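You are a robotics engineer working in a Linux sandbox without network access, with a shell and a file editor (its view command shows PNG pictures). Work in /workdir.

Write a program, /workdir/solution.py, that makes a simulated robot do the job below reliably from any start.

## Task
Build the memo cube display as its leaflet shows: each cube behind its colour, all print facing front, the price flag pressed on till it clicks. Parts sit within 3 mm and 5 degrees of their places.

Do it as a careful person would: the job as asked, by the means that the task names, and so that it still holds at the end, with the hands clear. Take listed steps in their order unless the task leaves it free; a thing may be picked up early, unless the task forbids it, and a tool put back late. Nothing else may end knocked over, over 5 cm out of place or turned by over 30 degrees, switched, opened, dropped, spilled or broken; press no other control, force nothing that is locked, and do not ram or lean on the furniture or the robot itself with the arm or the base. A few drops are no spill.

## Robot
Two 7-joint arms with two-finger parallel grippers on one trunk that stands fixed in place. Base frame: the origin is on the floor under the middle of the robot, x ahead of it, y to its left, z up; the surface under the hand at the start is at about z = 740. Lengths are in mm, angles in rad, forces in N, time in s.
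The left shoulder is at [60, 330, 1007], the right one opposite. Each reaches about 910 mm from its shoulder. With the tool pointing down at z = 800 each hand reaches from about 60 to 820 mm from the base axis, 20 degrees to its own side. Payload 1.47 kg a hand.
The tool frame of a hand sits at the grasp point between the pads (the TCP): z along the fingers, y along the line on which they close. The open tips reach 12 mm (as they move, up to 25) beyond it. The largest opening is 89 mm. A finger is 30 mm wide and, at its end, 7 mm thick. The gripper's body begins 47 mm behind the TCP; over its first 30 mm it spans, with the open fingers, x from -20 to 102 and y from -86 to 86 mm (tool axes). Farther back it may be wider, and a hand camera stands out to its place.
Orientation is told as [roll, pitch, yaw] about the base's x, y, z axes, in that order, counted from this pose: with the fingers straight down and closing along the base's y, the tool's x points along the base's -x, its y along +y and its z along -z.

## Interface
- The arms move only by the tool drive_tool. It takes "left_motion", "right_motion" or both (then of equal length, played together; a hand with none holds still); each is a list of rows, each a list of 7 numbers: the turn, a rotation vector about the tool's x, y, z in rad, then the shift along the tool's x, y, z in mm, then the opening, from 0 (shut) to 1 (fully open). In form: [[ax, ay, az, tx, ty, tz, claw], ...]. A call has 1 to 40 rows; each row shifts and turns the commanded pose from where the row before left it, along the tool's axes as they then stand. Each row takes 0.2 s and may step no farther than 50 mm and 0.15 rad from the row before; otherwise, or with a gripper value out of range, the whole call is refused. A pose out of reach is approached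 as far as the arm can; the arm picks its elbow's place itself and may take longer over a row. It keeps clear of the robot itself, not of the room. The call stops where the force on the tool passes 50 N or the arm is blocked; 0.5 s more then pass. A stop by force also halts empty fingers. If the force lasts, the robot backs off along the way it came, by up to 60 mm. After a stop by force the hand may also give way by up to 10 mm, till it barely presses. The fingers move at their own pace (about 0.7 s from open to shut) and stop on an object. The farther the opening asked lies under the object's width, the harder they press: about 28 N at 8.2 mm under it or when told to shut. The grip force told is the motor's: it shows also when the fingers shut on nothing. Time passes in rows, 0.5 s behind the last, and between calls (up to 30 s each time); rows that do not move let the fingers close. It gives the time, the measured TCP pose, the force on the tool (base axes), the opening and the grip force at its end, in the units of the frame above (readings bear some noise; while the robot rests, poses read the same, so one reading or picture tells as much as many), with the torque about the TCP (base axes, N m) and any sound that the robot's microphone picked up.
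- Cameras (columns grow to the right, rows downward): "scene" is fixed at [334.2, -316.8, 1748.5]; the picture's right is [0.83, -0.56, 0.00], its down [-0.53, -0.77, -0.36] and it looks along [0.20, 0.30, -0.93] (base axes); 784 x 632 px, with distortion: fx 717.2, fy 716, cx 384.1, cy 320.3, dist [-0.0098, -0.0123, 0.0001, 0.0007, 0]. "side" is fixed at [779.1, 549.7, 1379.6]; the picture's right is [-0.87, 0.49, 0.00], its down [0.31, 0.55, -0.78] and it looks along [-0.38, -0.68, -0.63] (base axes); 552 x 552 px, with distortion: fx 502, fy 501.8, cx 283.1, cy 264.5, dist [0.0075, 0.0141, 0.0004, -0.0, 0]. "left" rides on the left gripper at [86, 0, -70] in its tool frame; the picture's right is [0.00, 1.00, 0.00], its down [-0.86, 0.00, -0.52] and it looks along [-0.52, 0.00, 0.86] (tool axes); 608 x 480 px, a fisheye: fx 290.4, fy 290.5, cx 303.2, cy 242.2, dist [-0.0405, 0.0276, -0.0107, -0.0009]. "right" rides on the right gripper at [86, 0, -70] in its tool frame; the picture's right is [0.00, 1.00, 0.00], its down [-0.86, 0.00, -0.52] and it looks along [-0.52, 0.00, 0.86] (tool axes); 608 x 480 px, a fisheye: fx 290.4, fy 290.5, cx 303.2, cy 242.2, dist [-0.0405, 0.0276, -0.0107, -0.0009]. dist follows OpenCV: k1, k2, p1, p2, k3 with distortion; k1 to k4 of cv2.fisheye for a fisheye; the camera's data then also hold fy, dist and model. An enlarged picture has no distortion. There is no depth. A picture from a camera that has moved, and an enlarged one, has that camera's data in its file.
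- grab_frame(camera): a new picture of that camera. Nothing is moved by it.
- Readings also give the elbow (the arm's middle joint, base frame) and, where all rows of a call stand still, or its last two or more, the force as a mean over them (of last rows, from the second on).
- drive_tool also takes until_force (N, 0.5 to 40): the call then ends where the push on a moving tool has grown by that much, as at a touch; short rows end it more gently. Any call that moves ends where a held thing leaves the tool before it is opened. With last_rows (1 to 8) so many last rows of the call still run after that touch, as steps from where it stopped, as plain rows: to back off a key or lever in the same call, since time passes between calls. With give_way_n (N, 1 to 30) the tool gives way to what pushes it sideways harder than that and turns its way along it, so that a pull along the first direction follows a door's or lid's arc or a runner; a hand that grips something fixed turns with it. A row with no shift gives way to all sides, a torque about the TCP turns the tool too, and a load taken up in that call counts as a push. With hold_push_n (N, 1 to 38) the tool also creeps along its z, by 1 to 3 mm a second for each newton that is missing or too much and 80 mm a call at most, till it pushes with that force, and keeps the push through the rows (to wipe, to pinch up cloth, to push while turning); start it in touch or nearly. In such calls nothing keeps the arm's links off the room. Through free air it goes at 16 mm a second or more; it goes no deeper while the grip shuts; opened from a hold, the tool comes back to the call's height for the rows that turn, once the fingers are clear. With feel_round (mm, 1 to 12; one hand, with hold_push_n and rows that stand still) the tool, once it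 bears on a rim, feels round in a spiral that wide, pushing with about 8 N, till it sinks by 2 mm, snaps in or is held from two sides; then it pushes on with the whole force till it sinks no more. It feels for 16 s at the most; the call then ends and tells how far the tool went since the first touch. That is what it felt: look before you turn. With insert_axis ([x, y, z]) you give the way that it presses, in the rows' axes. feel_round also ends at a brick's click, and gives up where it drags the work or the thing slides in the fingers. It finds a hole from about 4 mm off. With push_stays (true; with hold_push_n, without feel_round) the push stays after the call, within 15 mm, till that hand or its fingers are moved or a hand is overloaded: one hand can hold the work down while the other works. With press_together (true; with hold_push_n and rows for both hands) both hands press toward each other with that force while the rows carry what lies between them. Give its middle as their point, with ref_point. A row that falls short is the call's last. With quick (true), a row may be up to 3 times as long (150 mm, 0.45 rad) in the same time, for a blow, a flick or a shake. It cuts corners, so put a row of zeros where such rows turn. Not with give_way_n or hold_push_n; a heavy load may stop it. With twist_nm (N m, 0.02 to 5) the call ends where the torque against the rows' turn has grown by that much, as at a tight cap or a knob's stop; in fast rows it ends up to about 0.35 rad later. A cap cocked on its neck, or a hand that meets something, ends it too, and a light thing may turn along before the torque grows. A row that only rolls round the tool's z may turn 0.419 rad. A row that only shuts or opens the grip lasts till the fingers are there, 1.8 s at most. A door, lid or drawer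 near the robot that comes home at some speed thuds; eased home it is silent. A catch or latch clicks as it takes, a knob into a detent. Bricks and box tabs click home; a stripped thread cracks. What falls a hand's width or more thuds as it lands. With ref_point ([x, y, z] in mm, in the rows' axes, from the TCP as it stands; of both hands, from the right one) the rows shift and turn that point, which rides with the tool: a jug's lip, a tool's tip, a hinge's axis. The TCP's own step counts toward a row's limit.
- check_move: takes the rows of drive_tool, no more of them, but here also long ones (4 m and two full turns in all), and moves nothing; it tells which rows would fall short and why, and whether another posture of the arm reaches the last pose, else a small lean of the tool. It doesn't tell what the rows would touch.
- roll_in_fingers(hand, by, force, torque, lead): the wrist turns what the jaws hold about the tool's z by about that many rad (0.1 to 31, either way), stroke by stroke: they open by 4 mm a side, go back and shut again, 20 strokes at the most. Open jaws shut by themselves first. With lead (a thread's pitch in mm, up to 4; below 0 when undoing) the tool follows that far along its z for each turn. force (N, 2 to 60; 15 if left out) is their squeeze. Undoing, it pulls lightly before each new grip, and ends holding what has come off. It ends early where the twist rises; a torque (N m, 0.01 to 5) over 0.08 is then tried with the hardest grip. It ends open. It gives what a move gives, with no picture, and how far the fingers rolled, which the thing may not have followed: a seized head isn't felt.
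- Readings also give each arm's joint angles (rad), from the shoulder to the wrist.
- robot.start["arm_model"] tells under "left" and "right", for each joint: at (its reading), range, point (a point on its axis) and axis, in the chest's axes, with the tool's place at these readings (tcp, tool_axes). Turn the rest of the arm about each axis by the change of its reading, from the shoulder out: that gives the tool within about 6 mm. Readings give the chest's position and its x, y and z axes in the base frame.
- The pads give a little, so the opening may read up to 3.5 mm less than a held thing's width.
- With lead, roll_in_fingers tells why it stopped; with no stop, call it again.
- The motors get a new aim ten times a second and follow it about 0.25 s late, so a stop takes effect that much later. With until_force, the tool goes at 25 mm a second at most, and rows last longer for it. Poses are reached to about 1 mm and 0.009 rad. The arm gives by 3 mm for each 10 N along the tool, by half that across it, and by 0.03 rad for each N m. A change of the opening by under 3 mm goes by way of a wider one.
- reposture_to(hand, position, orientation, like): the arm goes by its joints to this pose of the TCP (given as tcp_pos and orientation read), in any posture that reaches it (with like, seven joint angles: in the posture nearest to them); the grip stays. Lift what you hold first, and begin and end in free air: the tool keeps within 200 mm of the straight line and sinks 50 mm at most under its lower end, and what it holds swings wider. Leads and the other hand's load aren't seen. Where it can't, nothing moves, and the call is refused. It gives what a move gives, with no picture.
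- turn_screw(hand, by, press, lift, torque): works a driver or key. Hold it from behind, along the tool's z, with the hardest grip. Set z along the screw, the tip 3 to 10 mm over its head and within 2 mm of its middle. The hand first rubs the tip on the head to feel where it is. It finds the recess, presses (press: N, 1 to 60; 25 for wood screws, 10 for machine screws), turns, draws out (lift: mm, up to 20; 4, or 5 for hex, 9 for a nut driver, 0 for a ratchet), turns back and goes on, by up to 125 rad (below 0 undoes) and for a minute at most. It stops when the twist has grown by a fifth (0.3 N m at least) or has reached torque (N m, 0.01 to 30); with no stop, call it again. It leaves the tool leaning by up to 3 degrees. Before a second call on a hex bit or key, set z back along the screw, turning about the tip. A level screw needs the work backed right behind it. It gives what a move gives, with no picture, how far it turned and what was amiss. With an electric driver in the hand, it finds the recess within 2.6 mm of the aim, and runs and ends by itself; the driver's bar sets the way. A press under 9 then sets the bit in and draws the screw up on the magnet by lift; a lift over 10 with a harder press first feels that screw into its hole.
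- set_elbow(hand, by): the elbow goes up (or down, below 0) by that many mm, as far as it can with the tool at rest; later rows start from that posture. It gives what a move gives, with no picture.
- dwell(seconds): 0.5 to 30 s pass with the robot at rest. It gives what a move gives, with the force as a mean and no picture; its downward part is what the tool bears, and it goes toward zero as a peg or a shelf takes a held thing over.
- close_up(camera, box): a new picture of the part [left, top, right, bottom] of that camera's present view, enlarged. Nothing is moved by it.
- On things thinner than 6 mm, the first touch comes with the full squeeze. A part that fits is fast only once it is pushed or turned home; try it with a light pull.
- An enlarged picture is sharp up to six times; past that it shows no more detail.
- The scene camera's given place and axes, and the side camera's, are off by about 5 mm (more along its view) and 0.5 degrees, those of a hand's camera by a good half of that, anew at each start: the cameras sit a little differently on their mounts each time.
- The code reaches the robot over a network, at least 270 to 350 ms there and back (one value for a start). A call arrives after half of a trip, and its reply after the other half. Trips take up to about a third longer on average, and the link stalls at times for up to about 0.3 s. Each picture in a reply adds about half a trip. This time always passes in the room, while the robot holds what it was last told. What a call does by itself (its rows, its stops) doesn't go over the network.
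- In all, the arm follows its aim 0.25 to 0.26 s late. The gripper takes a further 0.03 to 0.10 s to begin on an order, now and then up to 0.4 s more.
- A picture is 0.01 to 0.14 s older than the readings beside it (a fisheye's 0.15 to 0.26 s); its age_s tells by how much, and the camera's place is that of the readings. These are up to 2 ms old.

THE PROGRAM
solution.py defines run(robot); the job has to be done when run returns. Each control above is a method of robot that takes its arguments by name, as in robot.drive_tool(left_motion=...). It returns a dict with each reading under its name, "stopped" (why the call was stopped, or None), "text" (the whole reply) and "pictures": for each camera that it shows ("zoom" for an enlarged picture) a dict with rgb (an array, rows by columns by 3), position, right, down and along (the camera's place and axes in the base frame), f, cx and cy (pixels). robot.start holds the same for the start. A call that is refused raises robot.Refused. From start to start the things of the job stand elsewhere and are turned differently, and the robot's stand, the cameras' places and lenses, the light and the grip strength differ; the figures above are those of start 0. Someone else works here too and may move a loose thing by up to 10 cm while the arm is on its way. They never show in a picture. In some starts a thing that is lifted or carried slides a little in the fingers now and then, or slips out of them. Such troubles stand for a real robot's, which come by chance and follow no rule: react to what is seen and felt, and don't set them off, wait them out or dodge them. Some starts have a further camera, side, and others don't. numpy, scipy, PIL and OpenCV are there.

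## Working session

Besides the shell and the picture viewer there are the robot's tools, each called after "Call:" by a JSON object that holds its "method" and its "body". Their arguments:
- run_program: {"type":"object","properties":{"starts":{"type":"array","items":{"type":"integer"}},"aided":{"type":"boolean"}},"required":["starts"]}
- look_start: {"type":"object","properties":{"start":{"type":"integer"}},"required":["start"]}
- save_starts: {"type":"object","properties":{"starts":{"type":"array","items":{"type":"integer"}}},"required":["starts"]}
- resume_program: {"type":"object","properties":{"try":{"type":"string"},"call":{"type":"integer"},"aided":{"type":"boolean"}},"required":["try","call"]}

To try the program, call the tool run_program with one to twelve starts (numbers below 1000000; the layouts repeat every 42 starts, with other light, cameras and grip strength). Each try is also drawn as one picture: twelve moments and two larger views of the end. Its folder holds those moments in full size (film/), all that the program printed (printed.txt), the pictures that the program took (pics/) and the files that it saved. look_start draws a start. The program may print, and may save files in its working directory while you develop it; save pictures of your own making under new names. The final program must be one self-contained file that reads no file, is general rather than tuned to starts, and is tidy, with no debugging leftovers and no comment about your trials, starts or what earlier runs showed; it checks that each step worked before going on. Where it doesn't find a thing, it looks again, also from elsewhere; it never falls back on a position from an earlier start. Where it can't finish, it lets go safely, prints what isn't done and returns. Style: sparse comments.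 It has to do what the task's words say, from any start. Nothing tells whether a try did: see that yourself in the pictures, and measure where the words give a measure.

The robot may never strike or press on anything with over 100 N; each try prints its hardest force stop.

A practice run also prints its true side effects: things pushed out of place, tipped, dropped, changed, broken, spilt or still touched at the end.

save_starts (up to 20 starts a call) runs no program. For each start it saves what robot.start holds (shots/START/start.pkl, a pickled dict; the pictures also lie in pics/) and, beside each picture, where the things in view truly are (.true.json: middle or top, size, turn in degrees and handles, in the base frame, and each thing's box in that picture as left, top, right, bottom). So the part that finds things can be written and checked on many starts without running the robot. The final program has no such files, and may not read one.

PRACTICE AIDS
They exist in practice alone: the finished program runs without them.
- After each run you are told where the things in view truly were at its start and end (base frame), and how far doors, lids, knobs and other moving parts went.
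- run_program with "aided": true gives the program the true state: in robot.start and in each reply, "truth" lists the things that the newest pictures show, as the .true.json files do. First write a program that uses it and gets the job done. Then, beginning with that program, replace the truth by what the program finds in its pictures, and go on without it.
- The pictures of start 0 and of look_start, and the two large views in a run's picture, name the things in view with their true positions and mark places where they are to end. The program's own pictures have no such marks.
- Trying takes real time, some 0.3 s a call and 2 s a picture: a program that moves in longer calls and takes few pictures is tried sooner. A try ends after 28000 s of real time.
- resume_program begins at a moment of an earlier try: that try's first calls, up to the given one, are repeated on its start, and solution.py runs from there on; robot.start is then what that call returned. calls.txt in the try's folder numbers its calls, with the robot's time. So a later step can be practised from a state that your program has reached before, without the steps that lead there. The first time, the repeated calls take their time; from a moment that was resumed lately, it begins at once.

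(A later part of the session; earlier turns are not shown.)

Call:
{"method": "run_program", "body": {"starts": [38,31,22,1,2,7,5,0], "aided": true}}

```text
start 38: the program ran to its end; ended at 1586 s after 900 calls; force stops 4, the hardest at 72 N; side effects: cube flag is still touched; picture: runs/017_start38/film.png
truly, at the start (base frame, mm): display base middle [552.0, -165.0, 757.0], turned 86.0 degrees; divider middle [669.0, -157.0, 762.0], turned -84.0 degrees; divider middle [673.0, -197.0, 762.0], turned -84.0 degrees; divider middle [678.0, -237.0, 762.0], turned -84.0 degrees; front fence middle [549.0, -422.0, 758.0], turned -151.0 degrees; header board middle [571.0, -461.0, 808.0], turned -151.0 degrees; memo cube middle [784.0, 74.0, 765.0], turned -116.0 degrees; memo cube middle [666.0, -1.0, 765.0], turned -61.0 degrees; memo cube middle [462.0, 52.0, 765.0], turned -148.0 degrees; memo cube middle [540.0, 28.0, 765.0], turned -91.0 degrees; price flag middle [436.0, -226.0, 772.0], turned 136.0 degrees; marker cap middle [555.0, 220.0, 756.0], turned -90.0 degrees; nib holder middle [625.0, 220.0, 766.0], turned -90.0 degrees; marker cap middle [555.0, 280.0, 756.0], turned -90.0 degrees; nib holder middle [625.0, 280.0, 766.0], turned -90.0 degrees; ink cartridge middle [715.0, 235.0, 803.0], turned -90.0 degrees
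truly, at the end (base frame, mm): display base middle [550.0, -164.0, 757.0], turned 86.0 degrees; divider middle [561.0, -165.0, 764.0], turned 86.0 degrees; divider middle [558.0, -220.0, 764.0], turned 87.0 degrees; divider middle [565.0, -109.0, 764.0], turned 86.0 degrees; front fence middle [588.0, -166.0, 763.0], turned 86.0 degrees; header board middle [327.0, -588.0, 994.0], turned 112.0 degrees; memo cube middle [554.0, -248.0, 776.0], turned 87.0 degrees; memo cube middle [559.0, -193.0, 776.0], turned 86.0 degrees; memo cube middle [563.0, -136.0, 776.0], turned 86.0 degrees; memo cube middle [566.0, -81.0, 776.0], turned 86.0 degrees; price flag middle [300.0, -519.0, 1071.0], turned 112.0 degrees; marker block middle [590.0, 500.0, 757.0], turned -90.0 degrees; board holder middle [560.0, -443.0, 749.0], turned -151.0 degrees; marker cap middle [555.0, 340.0, 756.0], turned -90.0 degrees
truly, parts that move: brown mailer right front ear turns from 90 (shut) to 0 (open) degrees: -0 at the start, -0 to -0 on the way, -0 at the end
the green cube met no seat
the green cube did not go in
the green cube met no seat
the green cube was put back
the green cube met no seat
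the green cube met no seat
the green cube met no seat
the green cube was put back
the green cube met no seat
the green cube met no seat
the green cube met no seat
the green cube was put back
the green cube met no seat
the green cube met no seat
the base is not where it was
the header did not go in
the header met no seat
the header was put back
the header met no seat
the header met no seat
the flag met no seat
the flag did not go in
the flag met no seat
the right hand did not get to [ 437. -226.  808.]
the flag was not found
not finished: the flag is not in place
calls 900 cpu 58 {'drive_tool': (620, 1297), 'set_elbow': (31, 44), 'grab_frame': (63, 109), 'close_up': (186, 322)}

start 31: the program ran to its end; ended at 884 s after 492 calls; force stops 4, the hardest at 78 N; side effects: cube flag is still touched; picture: runs/017_start31/film.png
truly, at the start (base frame, mm): display base middle [439.0, -34.0, 757.0], turned 11.0 degrees; divider middle [648.0, 23.0, 762.0], turned -72.0 degrees; divider middle [660.0, -15.0, 762.0], turned -72.0 degrees; divider middle [673.0, -53.0, 762.0], turned -72.0 degrees; front fence middle [783.0, -252.0, 758.0], turned 171.0 degrees; header board middle [776.0, -297.0, 808.0], turned 171.0 degrees; memo cube middle [712.0, 239.0, 765.0], turned -65.0 degrees; memo cube middle [695.0, 110.0, 765.0], turned -71.0 degrees; memo cube middle [472.0, 130.0, 765.0], turned -106.0 degrees; memo cube middle [564.0, 117.0, 765.0], turned 8.0 degrees; price flag middle [615.0, -256.0, 772.0], turned 140.0 degrees; marker cap middle [555.0, 320.0, 756.0], turned -90.0 degrees; marker cap middle [555.0, 380.0, 756.0], turned -90.0 degrees; nib holder middle [625.0, 320.0, 766.0], turned -90.0 degrees; nib holder middle [625.0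, 380.0, 766.0], turned -90.0 degrees; ink cartridge middle [715.0, 335.0, 803.0], turned -90.0 degrees
truly, at the end (base frame, mm): display base middle [418.0, -124.0, 757.0], turned -36.0 degrees; divider middle [456.0, -166.0, 764.0], turned -36.0 degrees; divider middle [367.0, -101.0, 764.0], turned -36.0 degrees; divider middle [411.0, -133.0, 764.0], turned -36.0 degrees; front fence middle [396.0, -154.0, 763.0], turned -36.0 degrees; header board middle [277.0, -460.0, 981.0], turned -69.0 degrees; memo cube middle [346.0, -83.0, 776.0], turned -36.0 degrees; memo cube middle [391.0, -115.0, 776.0], turned -36.0 degrees; memo cube middle [434.0, -147.0, 776.0], turned -36.0 degrees; memo cube middle [480.0, -180.0, 776.0], turned -36.0 degrees; price flag middle [299.0, -519.0, 1067.0], turned -70.0 degrees; marker cap middle [555.0, 440.0, 756.0], turned -90.0 degrees; marker cap middle [555.0, 380.0, 756.0], turned -90.0 degrees; marker block middle [590.0, 600.0, 757.0], turned -90.0 degrees
the header met no seat
the flag met no seat
the flag did not go in
the flag met no seat
the right hand did not get to [ 613. -256.  808.]
the flag was not found
not finished: the flag is not in place
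calls 492 cpu 34 {'drive_tool': (300, 658), 'set_elbow': (22, 30), 'grab_frame': (42, 75), 'close_up': (128, 213)}

start 22: the program ran to its end; ended at 945 s after 500 calls; force stops 4, the hardest at 75 N; side effects: cube flag is still touched; picture: runs/017_start22/film.png
truly, at the start (base frame, mm): display base middle [443.0, 46.0, 757.0], turned 48.0 degrees; divider middle [645.0, -18.0, 762.0], turned -102.0 degrees; divider middle [637.0, -57.0, 762.0], turned -102.0 degrees; divider middle [629.0, -96.0, 762.0], turned -102.0 degrees; front fence middle [607.0, -219.0, 758.0], turned -164.0 degrees; header board middle [620.0, -262.0, 808.0], turned -164.0 degrees; memo cube middle [693.0, 356.0, 765.0], turned -106.0 degrees; memo cube middle [645.0, 220.0, 765.0], turned -62.0 degrees; memo cube middle [410.0, 266.0, 765.0], turned -57.0 degrees; memo cube middle [500.0, 264.0, 765.0], turned -95.0 degrees; price flag middle [466.0, -132.0, 772.0], turned -48.0 degrees; board holder middle [614.0, -242.0, 749.0], turned -164.0 degrees; divider holder middle [637.0, -57.0, 748.0], turned -102.0 degrees; marker cap middle [505.0, 420.0, 756.0], turned -90.0 degrees; nib holder middle [575.0, 420.0, 766.0], turned -90.0 degrees; marker cap middle [505.0, 480.0, 756.0], turned -90.0 degrees
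truly, at the end (base frame, mm): display base middle [470.0, -151.0, 757.0], turned -16.0 degrees; divider middle [466.0, -162.0, 764.0], turned -16.0 degrees; divider middle [413.0, -147.0, 764.0], turned -16.0 degrees; divider middle [520.0, -178.0, 764.0], turned -16.0 degrees; front fence middle [459.0, -188.0, 763.0], turned -16.0 degrees; header board middle [325.0, -583.0, 987.0], turned 111.0 degrees; memo cube middle [386.0, -138.0, 776.0], turned -17.0 degrees; memo cube middle [440.0, -152.0, 776.0], turned -16.0 degrees; memo cube middle [492.0, -169.0, 776.0], turned -16.0 degrees; memo cube middle [547.0, -184.0, 776.0], turned -16.0 degrees; price flag middle [300.0, -519.0, 1069.0], turned 111.0 degrees; marker cap middle [505.0, 540.0, 756.0], turned -90.0 degrees; marker cap middle [505.0, 480.0, 756.0], turned -90.0 degrees; marker cap middle [505.0, 420.0, 756.0], turned -90.0 degrees; nib holder middle [575.0, 540.0, 766.0], turned -90.0 degrees; nib holder middle [575.0, 480.0, 766.0], turned -90.0 degrees
the divider met no seat
the green cube has moved
the flag met no seat
the flag met no seat
the flag met no seat
the right hand did not get to [ 464. -129.  808.]
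the flag was not found
not finished: the flag is not in place
calls 500 cpu 39 {'drive_tool': (296, 679), 'set_elbow': (28, 43), 'grab_frame': (46, 87), 'close_up': (130, 218)}

start 1: the program ran to its end; ended at 872 s after 484 calls; force stops 0; side effects: none; picture: runs/017_start1/film.png
truly, at the start (base frame, mm): display base middle [464.0, -62.0, 757.0], turned 25.0 degrees; divider middle [647.0, -79.0, 762.0], turned -61.0 degrees; divider middle [667.0, -114.0, 762.0], turned -61.0 degrees; divider middle [686.0, -149.0, 762.0], turned -61.0 degrees; front fence middle [507.0, -333.0, 758.0], turned -144.0 degrees; header board middle [534.0, -370.0, 808.0], turned -144.0 degrees; memo cube middle [682.0, 242.0, 765.0], turned -75.0 degrees; memo cube middle [672.0, 81.0, 765.0], turned -85.0 degrees; memo cube middle [598.0, 129.0, 765.0], turned -89.0 degrees; memo cube middle [457.0, 154.0, 765.0], turned -85.0 degrees; price flag middle [492.0, -203.0, 772.0], turned -108.0 degrees; marker cap middle [505.0, 320.0, 756.0], turned -90.0 degrees; nib holder middle [575.0, 320.0, 766.0], turned -90.0 degrees; marker cap middle [505.0, 380.0, 756.0], turned -90.0 degrees; ink cartridge middle [665.0, 335.0, 803.0], turned -90.0 degrees; nib holder middle [575.0, 380.0, 766.0], turned -90.0 degrees
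truly, at the end (base frame, mm): display base middle [465.0, -61.0, 757.0], turned 26.0 degrees; divider middle [420.0, -96.0, 764.0], turned 25.0 degrees; divider middle [470.0, -72.0, 764.0], turned 25.0 degrees; divider middle [520.0, -48.0, 764.0], turned 26.0 degrees; front fence middle [481.0, -96.0, 763.0], turned 26.0 degrees; header board middle [446.0, -24.0, 813.0], turned 26.0 degrees; memo cube middle [395.0, -107.0, 776.0], turned 26.0 degrees; memo cube middle [444.0, -82.0, 776.0], turned 25.0 degrees; memo cube middle [495.0, -58.0, 776.0], turned 25.0 degrees; memo cube middle [545.0, -35.0, 776.0], turned 26.0 degrees; price flag middle [505.0, 3.0, 898.0], turned 26.0 degrees; marker cap middle [505.0, 440.0, 756.0], turned -90.0 degrees; marker cap middle [505.0, 380.0, 756.0], turned -90.0 degrees; marker block middle [540.0, 600.0, 757.0], turned -90.0 degrees; nib holder middle [575.0, 440.0, 766.0], turned -90.0 degrees; marker cap middle [505.0, 320.0, 756.0], turned -90.0 degrees
the divider met no seat
the green cube met no seat
the green cube met no seat
the green cube met no seat
the green cube was put back
the flag met no seat
calls 484 cpu 36 {'drive_tool': (305, 618), 'set_elbow': (19, 26), 'grab_frame': (37, 65), 'close_up': (123, 209)}

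start 2: the program ran to its end; ended at 1008 s after 579 calls; force stops 5, the hardest at 70 N; side effects: cube flag is still touched; picture: runs/017_start2/film.png
truly, at the start (base frame, mm): display base middle [401.0, -105.0, 757.0], turned -107.0 degrees; divider middle [648.0, -120.0, 762.0], turned -80.0 degrees; divider middle [654.0, -159.0, 762.0], turned -80.0 degrees; divider middle [661.0, -198.0, 762.0], turned -80.0 degrees; front fence middle [663.0, -324.0, 758.0], turned -167.0 degrees; header board middle [674.0, -369.0, 808.0], turned -167.0 degrees; memo cube middle [669.0, 262.0, 765.0], turned -167.0 degrees; memo cube middle [661.0, 84.0, 765.0], turned -128.0 degrees; memo cube middle [427.0, 180.0, 765.0], turned -75.0 degrees; memo cube middle [480.0, 83.0, 765.0], turned -106.0 degrees; price flag middle [564.0, -77.0, 772.0], turned -43.0 degrees; board holder middle [669.0, -348.0, 749.0], turned -167.0 degrees; divider holder middle [654.0, -159.0, 748.0], turned -80.0 degrees; marker cap middle [505.0, 320.0, 756.0], turned -90.0 degrees; nib holder middle [575.0, 320.0, 766.0], turned -90.0 degrees; ink cartridge middle [665.0, 335.0, 803.0], turned -90.0 degrees
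truly, at the end (base frame, mm): display base middle [502.0, -89.0, 757.0], turned -45.0 degrees; divider middle [494.0, -97.0, 764.0], turned -45.0 degrees; divider middle [454.0, -58.0, 764.0], turned -45.0 degrees; divider middle [533.0, -137.0, 764.0], turned -45.0 degrees; front fence middle [475.0, -116.0, 763.0], turned -45.0 degrees; header board middle [321.0, -580.0, 984.0], turned 111.0 degrees; memo cube middle [436.0, -37.0, 776.0], turned -46.0 degrees; memo cube middle [475.0, -76.0, 776.0], turned -47.0 degrees; memo cube middle [513.0, -116.0, 776.0], turned -45.0 degrees; memo cube middle [553.0, -155.0, 776.0], turned -45.0 degrees; price flag middle [298.0, -521.0, 1070.0], turned 111.0 degrees; marker cap middle [505.0, 440.0, 756.0], turned -90.0 degrees; marker cap middle [505.0, 380.0, 756.0], turned -90.0 degrees; marker block middle [540.0, 600.0, 757.0], turned -90.0 degrees; nib holder middle [575.0, 440.0, 766.0], turned -90.0 degrees; marker cap middle [505.0, 320.0, 756.0], turned -90.0 degrees
the hand met something on its way to the fence
the yellow cube did not go in
the flag met no seat
the flag did not go in
the flag met no seat
the right hand did not get to [568. -81. 810.]
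the flag was not found
not finished: the flag is not in place
calls 579 cpu 40 {'drive_tool': (366, 788), 'set_elbow': (32, 42), 'grab_frame': (46, 82), 'close_up': (135, 227)}

start 7: the program ran to its end; ended at 760 s after 412 calls; force stops 0; side effects: none; picture: runs/017_start7/film.png
truly, at the start (base frame, mm): display base middle [460.0, 19.0, 757.0], turned -169.0 degrees; divider middle [636.0, 104.0, 762.0], turned -84.0 degrees; divider middle [640.0, 64.0, 762.0], turned -84.0 degrees; divider middle [645.0, 24.0, 762.0], turned -84.0 degrees; front fence middle [532.0, -214.0, 758.0], turned 150.0 degrees; header board middle [509.0, -253.0, 808.0], turned 150.0 degrees; memo cube middle [612.0, 309.0, 765.0], turned -102.0 degrees; memo cube middle [619.0, 204.0, 765.0], turned -98.0 degrees; memo cube middle [538.0, 311.0, 765.0], turned -83.0 degrees; memo cube middle [446.0, 144.0, 765.0], turned -88.0 degrees; price flag middle [651.0, -101.0, 772.0], turned 144.0 degrees; board holder middle [520.0, -234.0, 749.0], turned 150.0 degrees; marker cap middle [505.0, 370.0, 756.0], turned -90.0 degrees; nib holder middle [575.0, 370.0, 766.0], turned -90.0 degrees; marker cap middle [505.0, 430.0, 756.0], turned -90.0 degrees; ink cartridge middle [665.0, 385.0, 803.0], turned -90.0 degrees
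truly, at the end (base frame, mm): display base middle [460.0, 19.0, 757.0], turned -169.0 degrees; divider middle [403.0, 20.0, 764.0], turned -169.0 degrees; divider middle [512.0, 40.0, 764.0], turned -169.0 degrees; divider middle [457.0, 30.0, 764.0], turned -169.0 degrees; front fence middle [453.0, 56.0, 763.0], turned -169.0 degrees; header board middle [468.0, -24.0, 813.0], turned -169.0 degrees; memo cube middle [540.0, 43.0, 776.0], turned -170.0 degrees; memo cube middle [485.0, 33.0, 776.0], turned -169.0 degrees; memo cube middle [430.0, 23.0, 776.0], turned -170.0 degrees; memo cube middle [375.0, 14.0, 776.0], turned -169.0 degrees; price flag middle [405.0, -39.0, 898.0], turned -169.0 degrees; marker cap middle [505.0, 490.0, 756.0], turned -90.0 degrees; marker cap middle [505.0, 430.0, 756.0], turned -90.0 degrees; marker cap middle [505.0, 370.0, 756.0], turned -90.0 degrees; nib holder middle [575.0, 490.0, 766.0], turned -90.0 degrees; marker block middle [540.0, 650.0, 757.0], turned -90.0 degrees
the header met no seat
calls 412 cpu 30 {'set_elbow': (19, 33), 'drive_tool': (255, 563), 'grab_frame': (33, 61), 'close_up': (105, 189)}

start 5: the program ran to its end; ended at 734 s after 410 calls; force stops 0; side effects: none; picture: runs/017_start5/film.png
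truly, at the start (base frame, mm): display base middle [405.0, -174.0, 757.0], turned -73.0 degrees; divider middle [666.0, -58.0, 762.0], turned -89.0 degrees; divider middle [667.0, -98.0, 762.0], turned -89.0 degrees; divider middle [667.0, -138.0, 762.0], turned -89.0 degrees; front fence middle [656.0, -365.0, 758.0], turned -174.0 degrees; header board middle [661.0, -410.0, 808.0], turned -174.0 degrees; memo cube middle [690.0, 133.0, 765.0], turned -113.0 degrees; memo cube middle [609.0, 28.0, 765.0], turned -101.0 degrees; memo cube middle [545.0, 166.0, 765.0], turned 35.0 degrees; memo cube middle [529.0, 3.0, 765.0], turned 23.0 degrees; price flag middle [572.0, -148.0, 772.0], turned 78.0 degrees; marker cap middle [505.0, 270.0, 756.0], turned -90.0 degrees; board holder middle [658.0, -388.0, 749.0], turned -174.0 degrees; nib holder middle [575.0, 270.0, 766.0], turned -90.0 degrees; marker cap middle [505.0, 330.0, 756.0], turned -90.0 degrees; ink cartridge middle [665.0, 285.0, 803.0], turned -90.0 degrees
truly, at the end (base frame, mm): display base middle [405.0, -174.0, 757.0], turned -73.0 degrees; divider middle [378.0, -124.0, 764.0], turned -73.0 degrees; divider middle [393.0, -177.0, 764.0], turned -73.0 degrees; divider middle [410.0, -231.0, 764.0], turned -73.0 degrees; front fence middle [368.0, -185.0, 763.0], turned -73.0 degrees; header board middle [443.0, -151.0, 826.0], turned -73.0 degrees; memo cube middle [370.0, -98.0, 776.0], turned -73.0 degrees; memo cube middle [387.0, -149.0, 776.0], turned -73.0 degrees; memo cube middle [403.0, -203.0, 776.0], turned -73.0 degrees; memo cube middle [419.0, -257.0, 776.0], turned -74.0 degrees; price flag middle [465.0, -223.0, 901.0], turned -74.0 degrees; marker cap middle [505.0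, 390.0, 756.0], turned -90.0 degrees; marker block middle [540.0, 550.0, 757.0], turned -90.0 degrees; marker cap middle [505.0, 330.0, 756.0], turned -90.0 degrees; nib holder middle [575.0, 390.0, 766.0], turned -90.0 degrees
the flag met no seat
calls 410 cpu 31 {'drive_tool': (247, 483), 'set_elbow': (23, 35), 'grab_frame': (33, 64), 'close_up': (107, 179)}

start 0: the program ran to its end; ended at 912 s after 494 calls; force stops 4, the hardest at 70 N; side effects: cube flag is still touched; picture: runs/017_start0/film.png
truly, at the start (base frame, mm): display base middle [488.0, -96.0, 757.0], turned 104.0 degrees; divider middle [621.0, -138.0, 762.0], turned -77.0 degrees; divider middle [630.0, -177.0, 762.0], turned -77.0 degrees; divider middle [639.0, -216.0, 762.0], turned -77.0 degrees; front fence middle [581.0, -393.0, 758.0], turned 159.0 degrees; header board middle [565.0, -435.0, 808.0], turned 159.0 degrees; memo cube middle [710.0, 145.0, 765.0], turned 85.0 degrees; memo cube middle [606.0, 95.0, 765.0], turned -124.0 degrees; memo cube middle [510.0, 209.0, 765.0], turned 12.0 degrees; memo cube middle [474.0, 107.0, 765.0], turned -90.0 degrees; price flag middle [637.0, -303.0, 772.0], turned -69.0 degrees; marker cap middle [505.0, 270.0, 756.0], turned -90.0 degrees; board holder middle [572.0, -415.0, 749.0], turned 159.0 degrees; nib holder middle [575.0, 270.0, 766.0], turned -90.0 degrees; divider holder middle [630.0, -177.0, 748.0], turned -77.0 degrees; marker cap middle [505.0, 330.0, 756.0], turned -90.0 degrees
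truly, at the end (base frame, mm): display base middle [489.0, -61.0, 757.0], turned 123.0 degrees; divider middle [499.0, -54.0, 764.0], turned 124.0 degrees; divider middle [529.0, -101.0, 764.0], turned 123.0 degrees; divider middle [468.0, -8.0, 764.0], turned 123.0 degrees; front fence middle [521.0, -40.0, 763.0], turned 123.0 degrees; header board middle [275.0, -459.0, 983.0], turned -68.0 degrees; memo cube middle [544.0, -125.0, 776.0], turned 123.0 degrees; memo cube middle [512.0, -78.0, 776.0], turned 123.0 degrees; memo cube middle [482.0, -33.0, 776.0], turned 124.0 degrees; memo cube middle [452.0, 14.0, 776.0], turned 123.0 degrees; price flag middle [299.0, -520.0, 1068.0], turned -69.0 degrees; marker block middle [540.0, 550.0, 757.0], turned -90.0 degrees; marker cap middle [505.0, 390.0, 756.0], turned -90.0 degrees; marker cap middle [505.0, 330.0, 756.0], turned -90.0 degrees; nib holder middle [575.0, 390.0, 766.0], turned -90.0 degrees; board holder middle [572.0, -415.0, 749.0], turned 159.0 degrees
the blue cube has moved
the flag met no seat
the flag met no seat
the flag did not go in
the right hand did not get to [ 638. -304.  811.]
the flag was not found
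not finished: the flag is not in place
calls 494 cpu 39 {'drive_tool': (296, 677), 'set_elbow': (22, 32), 'grab_frame': (46, 81), 'close_up': (130, 219)}
```

```bash
cd /workdir && f(){ sed -E 's/(True|False) (\[[^]]*\]) \[[^]]*\]/\1 \2/; s/(options \[\([^]]*\], \([^)]*\)).*/\1/; s/\(([0-9]+\.[0-9]{2})[0-9]+\)/\1/g'; }; for s in 7 0 22 5 31; do echo "--- $s"; dev/lg 017_start$s 170 | sed -n '/==== flag/,/TROUBLE/p' | grep -E "peck|in hand|board|placed" | f | head -8; done; echo; for s in 38 1 22 7; do echo "--- $s"; dev/lg 017_start$s 170 | sed '/==== flag/,$d' | grep -B1 "no seat" | grep peck | f | head -4; done
```

```text
--- 7
[396] in hand 0.81 [-0.21 -0.07  0.21] [ 0.12  0.59 -0.44] err [1.0, 0.2, 0.7] -0 tilt 1
[396] board 0.8 [-0.17  0.02  0.3 ] [-1.49 -0.07 -0.19]
[401]   peck (0, 0) [[-1.0, 1.2, 5.2], [-1.0, 1.3, 5.6]] False [ 0.24 -0.32 -0.81] 
[403]   peck (0, 0) [[-0.9, -0.6, 0.5], [-0.9, -0.7, 0.9]] True [0.97 1.41 1.25] heard: snap
[407] placed 0.48 [-0.59  0.3   2.71] [-0.66  0.22  0.11] err [-0.5, 2.9, 1.8] -1 tilt 2
--- 0
[394] in hand 0.52 [-0.45 -0.21 -0.55] [0.03 0.26 0.65] err [0.4, 1.2, -0.8] 0 tilt 0
[394] board 0.8 [-0.12  0.14 -0.4 ] [ 1.08 -0.05 -0.1 ]
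[398]   peck (0, 0) [[1.0, -1.3, 5.4], [1.0, -1.3, 5.7]] False [-0.34  0.28 -0.31] 
[400]   peck (0, 0) [[1.5, -2.6, -0.2], [1.5, -2.5, -0.3]] False [-2.66  5.01 23.5 ] heard: snap
--- 22
[414] in hand 0.79 [-0.01 -0.53  1.06] [ 0.16  1.   -0.06] err [0.3, -0.4, 1.1] -0 tilt 0
[414] board 0.93 [-0.03 -0.02 -0.08] [ 0.03 -0.03  0.08]
[420]   peck (0, 0) [[0.1, 0.9, 5.9], [0.1, 1.2, 6.0]] False [-0.24  0.86  0.9 ] 
[422]   peck (0, 0) [[1.7, 0.1, 0.0], [1.8, 0.3, -0.1]] False [-7.99  0.08 16.8 ] heard: snap
--- 5
[385] in hand 0.51 [ 2.13  0.53 -3.43] [-0.03  0.6  -0.07] err [1.9, -2.3, -3.7] -0 tilt 0
[385] board 0.76 [ 0.68 -0.21 -0.08] [-0.03  0.08 -0.21]
[389]   peck (0, 0) [[0.8, -0.0, 5.7], [0.8, -0.1, 5.8]] False [-0.22 -0.04 -0.1 ] 
[391]   peck (0, 0) [[1.5, 1.9, -2.9], [1.5, 1.7, -3.1]] False [ 3.41 -2.73 18.59] heard: snap
--- 31
[386] in hand 0.78 [-0.12 -0.42  1.03] [ 0.28 -0.51  0.03] err [0.6, -0.8, 0.2] -0 tilt 0
[386] board 0.93 [ 0.16 -0.24 -0.05] [-0.1  -0.07  0.03]
[389]   peck (0, 0) [[0.3, -0.4, 5.4], [0.3, -0.6, 5.3]] False [-0.66 -0.79 -0.4 ] 
[391]   peck (0, 0) [[0.5, 2.2, 0.2], [0.5, 2.1, 0.6]] False [-5.39 -1.5  19.9 ] heard: snap

--- 38
[331]   peck (0, 0) [[-0.7, 0.1, -0.1], [-0.7, 0.2, -0.6]] False [1.84 2.26 6.49] 
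[376]   peck (0, 0) [[-1.1, -1.3, -1.0], [-1.1, -1.2, -0.6]] False [2.81 4.13 5.79] 
[416]   peck (0, 0) [[-0.6, -0.6, -0.2], [-0.6, -0.4, -0.6]] False [1.06 0.79 5.4 ] 
[429]   peck (0, 0) [[0.7, -1.1, -0.1], [0.7, -1.0, -0.5]] False [0.65 0.86 6.2 ] 
--- 1
[115]   peck (0, 0) [[-0.7, 0.5, 0.1], [-0.7, 0.5, 0.3]] False [-0.08 -0.4   2.5 ] 
[295]   peck (0, 0) [[0.3, 0.2, -0.8], [0.3, -0.0, -0.7]] False [-0.11  1.84  4.4 ] 
[308]   peck (0, 0) [[0.3, -1.3, -0.3], [0.3, -1.3, -0.7]] False [-1.59  1.32  4.1 ] 
[321]   peck (0, 0) [[0.7, -0.3, -0.7], [0.7, -0.5, -0.6]] False [-0.54  3.28  6.59] 
--- 22
[150]   peck (0, 0) [[-0.8, 0.1, -0.2], [-0.8, 0.2, 0.1]] False [-0.87 -1.88  3.7 ] 
--- 7
[355]   peck (0, 0) [[-0.2, -0.1, 1.3], [-0.2, 0.2, 1.6]] False [-0.34 -0.81  6.59] 
```

```bash
cd /workdir && f(){ sed -E 's/(True|False) (\[[^]]*\]) \[[^]]*\]/\1 \2/; s/(options \[\([^]]*\], \([^)]*\)).*/\1/; s/\(([0-9]+\.[0-9]{2})[0-9]+\)/\1/g'; }; sed -n '/==== fence/,/TROUBLE/p' runs/017_start2/log.txt | grep -vE "survey|patches|facing" | cut -c1-200 | f | head -20; grep -h -E "carry" runs/017_start{0,7,22}/log.txt | awk '{printf "%s ",$3}'; echo; grep -h "in hand" runs/017_start{22,7}/log.txt | cut -c1-75 | head -24
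```

```text
[150] ==== fence 269
[151]   at l [ 300.  520. 1080.] -2.75 [-0.36 -0.6  -0.21  2.23 -0.13  1.5  -2.47]
[152]   at r [ 602. -184.  945.] 0.25 [-2.06 -0.52  2.13  1.68  0.47  1.21 -0.28]
[155]   elbow -91 [-2.37 -0.37  2.54  1.7   0.23  1.15 -0.12]
[156]   at r [ 641. -350.  945.] -0.3 [-2.61 -0.48  2.43  1.58  0.33  1.21 -0.48]
[158] inspect fence 0.94 err [0.1, 0.2, 0.8] 0 tilt 0
[158]   neighbour header 0.69 err [-0.5, 0.4, 1.6] -180 tilt 2
[159] crowded [(73, 65, 23, (101.0)), (76, 66, 14, (111.0)), (79, 69, 23, (106.0)), (83, 76, 15, (111.0)), (85, 84, 84, (28.0)), (85, 84, 84, (-28.0)), (93, 93, 93, (28.0)), (95, 95, 95, (-28.0))]
[159] options [((73.1), 'r', [101.0, -0.0, 38.0], (3.1)
[160]   at r [ 565. -349.  869.] 2.76 [-2.33 -0.29  2.22  2.11  0.45  0.82  2.53]
[161] check 0.84 [0.28 0.01 0.01] [ 0.12 -0.    0.02]
[162]   settle [ -7.6    3.48 -21.93] [37.  43.1 14.1]
[163]   settle [-11.85   6.7  -22.47] [47.3 60.7 20.3]
[164]   settle [-10.86   4.39 -22.65] [27.2 46.  14.1]
[166] TROUBLE the hand met something on its way to the fence
[169] ==== fence 312
[178]   elbow 259 [-3.    0.75  2.62  2.26 -0.36  1.55 -2.2 ]
[179]   at r [ 595. -182.  945.] 0.1 [-2.4  -0.35  2.59  1.71  0.2   1.14 -0.1 ]
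[182]   at r [ 634. -348.  945.] -0.3 [-2.61 -0.48  2.44  1.59  0.32  1.2  -0.47]
[184] inspect fence 0.87 err [-0.3, -0.4, 1.3] 0 tilt 0
815 815 817 885 880 815 815 815 817 890 890 890 815 815 815 885 880 815 880 815 815 815 890 815 815 815 815 886 880 815 815 880 818 890 891 891 
[65] in hand 0.78 [ 0.24 -0.31 -0.01] [-0.03 -0.02  0.03] err [-0.7, -0.6, 
[101] in hand 0.81 [-0.09 -0.65 -0.49] [ 0.01 -0.47 -0.02] err [-0.6, -0.1,
[140] in hand 0.91 [-0.03 -0.33 -0.19] [ 0.05 -0.14 -0.02] err [-0.7, 0.2, 
[154] in hand 0.75 [0.58 0.1  0.43] [ 0.06 -0.09 -0.07] err [-0.2, 0.3, 0.7
[189] in hand 0.75 [ 0.1   0.07 -0.21] [0.07 0.01 0.1 ] err [-0.4, -0.2, -0
[223] in hand 0.99 [ 0.88 -0.46  0.12] [ 0.02 -1.05  0.03] err [0.7, -0.5, 
[254] in hand 0.97 [-0.24  0.2  -0.29] [0.06 0.5  0.24] err [0.4, -0.0, -0.
[310] in hand 0.96 [-0.09 -0.27  0.45] [-0.52  0.23  0.08] err [0.2, -0.2, 
[343] in hand 0.97 [-0.12  0.04 -0.44] [-0.18 -0.39 -0.15] err [0.4, 0.3, 0
[378] in hand 0.77 [-0.45 -0.    0.38] [-0.    0.09  0.  ] err [0.1, -0.5, 
[414] in hand 0.79 [-0.01 -0.53  1.06] [ 0.16  1.   -0.06] err [0.3, -0.4, 
[427] in hand 0.72 [-1.    0.15  0.31] [0.07 2.04 0.03] err [0.8, -0.4, 0.8
[438] in hand 0.74 [-0.3   0.07  0.21] [0.02 1.29 0.03] err [0.7, 0.2, 1.0]
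[68] in hand 0.82 [ 0.87 -0.88  0.11] [-0.02 -0.26 -0.1 ] err [0.4, -0.2, 0
[107] in hand 0.73 [ 0.75 -0.01  0.03] [ 0.01 -0.31 -0.14] err [0.3, -0.9, 
[147] in hand 0.85 [ 0.65 -0.53 -0.  ] [ 0.11 -0.53 -0.08] err [0.9, -0.6, 
[184] in hand 0.64 [0.05 0.83 0.74] [-0.05 -0.36 -0.28] err [-0.3, -0.1, 1.
[218] in hand 0.94 [ 0.13 -0.59  0.34] [ 0.06 -0.36  0.94] err [0.5, 1.0, -
[250] in hand 1.0 [-0.42  0.41  0.25] [0.17 0.86 0.  ] err [-0.3, -0.7, -0.
[279] in hand 1.0 [-0.56  0.    0.16] [-0.04  1.25  0.17] err [-0.7, -0.0, 
[310] in hand 1.0 [-0.18 -0.16  0.32] [-0.26  0.8   0.2 ] err [-0.5, -0.9, 
[343] in hand 0.61 [-0.98  0.    0.74] [ 0.   -0.35 -0.  ] err [1.1, 0.0, 0
[358] in hand 0.63 [-0.03  0.   -0.55] [ 0.    0.21 -0.  ] err [0.8, 0.3, 0
[396] in hand 0.81 [-0.21 -0.07  0.21] [ 0.12  0.59 -0.44] err [1.0, 0.2, 0
```

```bash
cd /workdir && ls && wc -l src/* && cat dev/build.sh && cat src/10_geom.py
```

```text
dev
out
pics
runs
shots
solution.py
src
src_old1
src_old2
start0
  238 src/10_geom.py
  248 src/20_view.py
  131 src/30_find.py
  224 src/40_rig.py
  539 src/50_job.py
 1380 total
#!/bin/bash
# build.sh [extra]: joins the parts for practice; build.sh final: without the practice lines
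cd /workdir; cat src/[0-9]*.py dev/dbg.py > dev/sol.py
if [ "$1" == final ]; then cat src/[0-9]*.py | grep -vE '^\s*(for view in views: )?(dbg|dump)\(' > solution.py; else cat dev/sol.py $@ > solution.py; fi
python3 -m py_compile solution.py; rm -rf __pycache__
"""Builds the memo cube display: dividers, fence, cubes, header board, price flag."""
import contextlib
import functools
import itertools

import cv2
import numpy as np
from numpy.linalg import inv
from scipy.spatial import ConvexHull
from scipy.spatial.transform import Rotation

PI = np.pi
UP = np.array([0.0, 0.0, 1.0])


# ---------------------------------------------------------------- poses

def pose(at=(0, 0, 0), turn=(0, 0, 0)):
    T = np.eye(4)
    T[:3, :3] = Rotation.from_rotvec(turn).as_matrix()
    T[:3, 3] = at
    return T


def shift(x=0.0, y=0.0, z=0.0):
    return pose((x, y, z))


def turn(x=0.0, y=0.0, z=0.0):
    return pose(turn=(x, y, z))


def apply(T, points):
    return np.asarray(points, float) @ T[:3, :3].T + T[:3, 3]


def rotvec(T):
    return Rotation.from_matrix(T[:3, :3]).as_rotvec()


def yaw_of(T):
    return np.arctan2(T[1, 0], T[0, 0])


def norm(v):
    return np.linalg.norm(v, axis=-1)


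def unit(v):
    return v / np.maximum(norm(v), 1e-9)[..., None]


def wrap(angle):
    return (angle + PI) % (2 * PI) - PI


def level(T):
    return pose(T[:3, 3], (0, 0, yaw_of(T)))


def between(A, B, share):
    D = inv(A) @ B
    return A @ pose(D[:3, 3] * share, rotvec(D) * share)


def grid(*axes):
    return np.stack(np.meshgrid(*axes, indexing='ij'), -1).astype(float)


def apart(A, B):
    """Distance and angle between two poses."""
    D = inv(A) @ B
    return norm(D[:3, 3]), norm(rotvec(D))


# ---------------------------------------------------------------- shapes

def box(x0, x1, y0, y1, z0, z1):
    return np.array(list(itertools.product((x0, x1), (y0, y1), (z0, z1))), float)


def slab(outline, half=1.5):
    """A plate in the x-z plane; a third number gives a corner's own half thickness."""
    return np.array([(p[0], side * (p[2] if len(p) > 2 else half), p[1])
                     for p in outline for side in (-1, 1)], float)


class Shape:
    """A union of convex pieces, with sample points on its edges and faces; the real edges may be off by `play`."""

    def __init__(self, name, pieces, colours=(), step=2.0, play=0.4):
        self.name, self.pieces, self.colours, self.play = name, pieces, colours, play
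        self.thickness = np.ptp(pieces[-1][:, 1])
        self.corners = np.vstack(pieces)
        self.low, self.high = self.corners.min(0), self.corners.max(0)
        self.middle, self.radius = (self.low + self.high) / 2, norm(self.high - self.low) / 2
        hulls = [ConvexHull(p) for p in pieces]
        planes = [np.unique(h.equations.round(6), axis=0) for h in hulls]
        self.planes = np.vstack(planes)
        self.first = np.cumsum([0] + [len(p) for p in planes[:-1]])
        edges = np.vstack([self._edge_samples(h, step) for h in hulls])
        edges = edges[(self.depths(edges[:, :3]) < 0.1).sum(1) == 1]
        self.points, self.tangents, self.normal_a, self.normal_b = np.split(edges, 4, axis=1)
        self.sharp = (self.normal_a * self.normal_b).sum(1) < 0.6
        faces = np.vstack([self._face_samples(h, 2.5 * step) for h in hulls])
        faces = faces[self.depths(faces[:, :3] + 0.2 * faces[:, 3:]).min(1) > 0]
        self.skin, self.skin_normals = faces[:, :3], faces[:, 3:]

    @staticmethod
    def _edge_samples(hull, step):
        rows = []
        for i, corners in enumerate(hull.simplices):
            for k, j in enumerate(hull.neighbors[i]):
                a, b = hull.equations[i, :3], hull.equations[j, :3]
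                if j > i and a @ b < 0.999:
                    p, q = hull.points[np.delete(corners, k)]
                    n = max(1, round(norm(q - p) / step))
                    rows += [[*(p + (q - p) * (m + 0.5) / n), *unit(q - p), *a, *b] for m in range(n)]
        return np.array(rows)

    @staticmethod
    def _face_samples(hull, step):
        rows, rng = [], np.random.default_rng(0)
        for corners, plane in zip(hull.points[hull.simplices], hull.equations):
            area = norm(np.cross(corners[1] - corners[0], corners[2] - corners[0])) / 2
            for weights in rng.dirichlet((1, 1, 1), int(area / step ** 2 + rng.random())):
                rows.append([*(weights @ corners), *plane[:3]])
        return np.array(rows).reshape(-1, 6)

    def depths(self, points):
        """How far each point lies outside each piece (negative inside)."""
        return np.maximum.reduceat(points @ self.planes[:, :3].T + self.planes[:, 3], self.first, axis=1)

    def hides(self, points, eye, grow=-0.05):
        """Which points this shape hides from the eye; both in the shape's frame."""
        normals = self.planes[:, :3].astype(np.float32)
        start = points.astype(np.float32) @ normals.T + np.float32(self.planes[:, 3] - grow)
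        change = np.float32(normals @ eye + self.planes[:, 3] - grow) - start
        at = -start / np.where(np.abs(change) < 1e-6, 1e-6, change)
        enter = np.maximum.reduceat(np.where(change < -1e-6, at, 0), self.first, axis=1)
        leave = np.minimum.reduceat(np.where(change < -1e-6, 1, at), self.first, axis=1)
        return (np.maximum(enter, 0) < np.minimum(leave, 1)).any(1)


# Each part's frame: origin under its middle, x to the right and y to the back as seen from its front.
TABLE = 740.0
PITCH, FLOOR, RIM, SLOT_FLOOR = 55.55, 11.0, 35.0, 8.0
FENCE_Y, BACK_Y, HEADER_Y, SLOT_Y = -37.5, 16.6, 42.45, (-46.8, 24.0)
TAB_X, HEADER_TOP = 65.0, 115.0


def make_base():
    end, wall, front, back, foot = 118.5, 109.85, -52.0, 52.5, 3.0
    pieces = [box(-end, end, front, back, foot, SLOT_FLOOR), box(-wall, wall, front, SLOT_Y[0], SLOT_FLOOR, FLOOR),
              box(-wall, wall, SLOT_Y[1], HEADER_Y - 2, SLOT_FLOOR, RIM),
              box(-wall, wall, HEADER_Y + 2, back, SLOT_FLOOR, RIM)]
    sides = [-wall, -PITCH - 2, -PITCH + 2, -2, 2, PITCH - 2, PITCH + 2, wall]
    for x0, x1 in zip(sides[::2], sides[1::2]):
        pieces += [box(x0, x1, SLOT_Y[0], BACK_Y, SLOT_FLOOR, FLOOR), box(x0, x1, BACK_Y, SLOT_Y[1], SLOT_FLOOR, RIM)]
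    for side in (-1, 1):
        pieces += [box(side * wall, side * end, front, FENCE_Y - 2, SLOT_FLOOR, RIM),
                   box(side * wall, side * end, FENCE_Y + 2, back, SLOT_FLOOR, RIM),
                   box(side * 114.2, side * end, FENCE_Y - 2, FENCE_Y + 2, SLOT_FLOOR, RIM),
                   box(side * 100.5, side * wall, HEADER_Y - 2, HEADER_Y + 2, SLOT_FLOOR, RIM)]
    return Shape('base', pieces, ('white', 'grey'), 3.0)


def make_divider():
    """Its x runs from the back end to the notched front end."""
    return Shape('divider', [
        slab([(-33.7, 0, 0.6), (33.7, 0, 0.6), (35, 2), (35, 15), (-35, 15), (-35, 2)]),
        slab([(-35, 15), (24.5, 15), (24.5, 29), (22.5, 33), (-35, 33)]),
        slab([(28.5, 15), (35, 15), (35, 33), (30.5, 33), (28.5, 29)])], ('dark', 'grey'), 1.5)


def make_fence():
    sides = [-113.5, -PITCH - 2, -PITCH + 2, -2, 2, PITCH - 2, PITCH + 2, 113.5]
    pieces = [box(-113.5, 113.5, -1.5, 1.5, 12, 24)]
    for x0, x1 in zip(sides[::2], sides[1::2]):
        pieces.append(slab([(x0 + 1.6, 0), (x1 - 1.6, 0), (x1, 3), (x1, 12), (x0, 12), (x0, 3)]))
    return Shape('fence', pieces, ('dark', 'grey'))


def make_header():
    tab = slab([(-10, 0), (10, 0), (10, 7), (8.2, 10, 0.6), (-8.2, 10, 0.6), (-10, 7)]) + (TAB_X, 0, HEADER_TOP)
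    board = slab([(-98.5, 0, 0.6), (98.5, 0, 0.6), (100, 2), (100, HEADER_TOP), (-100, HEADER_TOP), (-100, 2)])
    return Shape('header', [board, tab], ('teal',), 2.5)


def make_flag():
    angles = np.linspace(-1.16, PI + 1.16, 24)
    return Shape('flag', [box(-16, 16, -9, 9, 0, 18),
                          slab([(24 * np.cos(a), 40 + 24 * np.sin(a)) for a in angles])], ('orange',), 1.5)


BASE, DIVIDER, FENCE, HEADER, FLAG = make_base(), make_divider(), make_fence(), make_header(), make_flag()
COLOURS = ('yellow', 'blue', 'green', 'pink')
CUBES = {c: Shape(c + ' cube', [box(-25.3, 25.3, -25.3, 25.3, 0.2, 49.8)], (c,)) for c in COLOURS}
# The piece of its holder that hides a plate's foot, in the plate's frame.
HOLDERS = {shape: Shape('holder', [box(-half, half, side * 2, side * 19, -6, top) for side in (-1, 1)], step=6.0)
           for shape, half, top in ((DIVIDER, 27.5, 10), (FENCE, 85, 12), (HEADER, 85, 12))}
BAYS = (-83.45, -27.8, 27.8, 83.45)

# Where a part shows which way it faces: the notch, the patches, the lettering.
MARKS = {DIVIDER: grid(np.arange(21, 32, 0.4), [-1.6, 1.6], range(22, 27)),
         FENCE: grid(range(-108, 109, 2), [-1.6], [15, 17, 19]),
         HEADER: grid(range(-70, 71, 2), [-1.6], range(82, 104, 3)),
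         FLAG: grid(np.arange(-15, 15, 0.7), [-1.6], range(34, 47))}
MARKS = {shape: points.reshape(-1, 3) for shape, points in MARKS.items()}


def fingertip(width):
    """How far the tips reach beyond the TCP at this opening."""
    return np.sqrt(55.0 ** 2 - (width / 2 - 8.5) ** 2) - 29.6


@functools.lru_cache(None)
def hand_shape(width):
    """The gripper in its tool frame; the pads come first, the hand camera last."""
    tip, gap = fingertip(width), width / 2
    swing = gap * 0.8
    pads, links = [], []
    for side in (-1, 1):
        pads.append(box(-16, 16, side * gap, side * (gap + 6), tip - 42, tip))
        links += [box(-8.5, 8.5, side * (gap + 6), side * (gap + 13), tip - 44, tip - 8),
                  np.array([(x, side * y, z) for x in (-12, 12) for y, z in
                            [(gap + 1, tip - 42), (gap + 14, tip - 36), (gap + 23, tip - 51), (53 + swing, tip - 57 - swing / 3),
                             (53 + swing, tip - 66 - swing / 3), (45, -85), (8, -60)]])]
    body = [np.vstack([box(-20, 22, -53, 53, -47, -47), box(-22, 37, -53, 53, -125, -125)]),
            box(-46, -20, -20, 20, -118, -78), box(-45, 45, -45, 45, -290, -125),
            np.vstack([box(72, 102, -15, 15, -90, -58), box(25, 35, -6, 6, -118, -106)])]
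    return Shape('hand', pads + links + body, step=2.5)


@functools.lru_cache(None)
def fingers_shape(width):
    """The gripper as its own camera sees it."""
    return Shape('fingers', hand_shape(width).pieces[:7], step=20.0)
```

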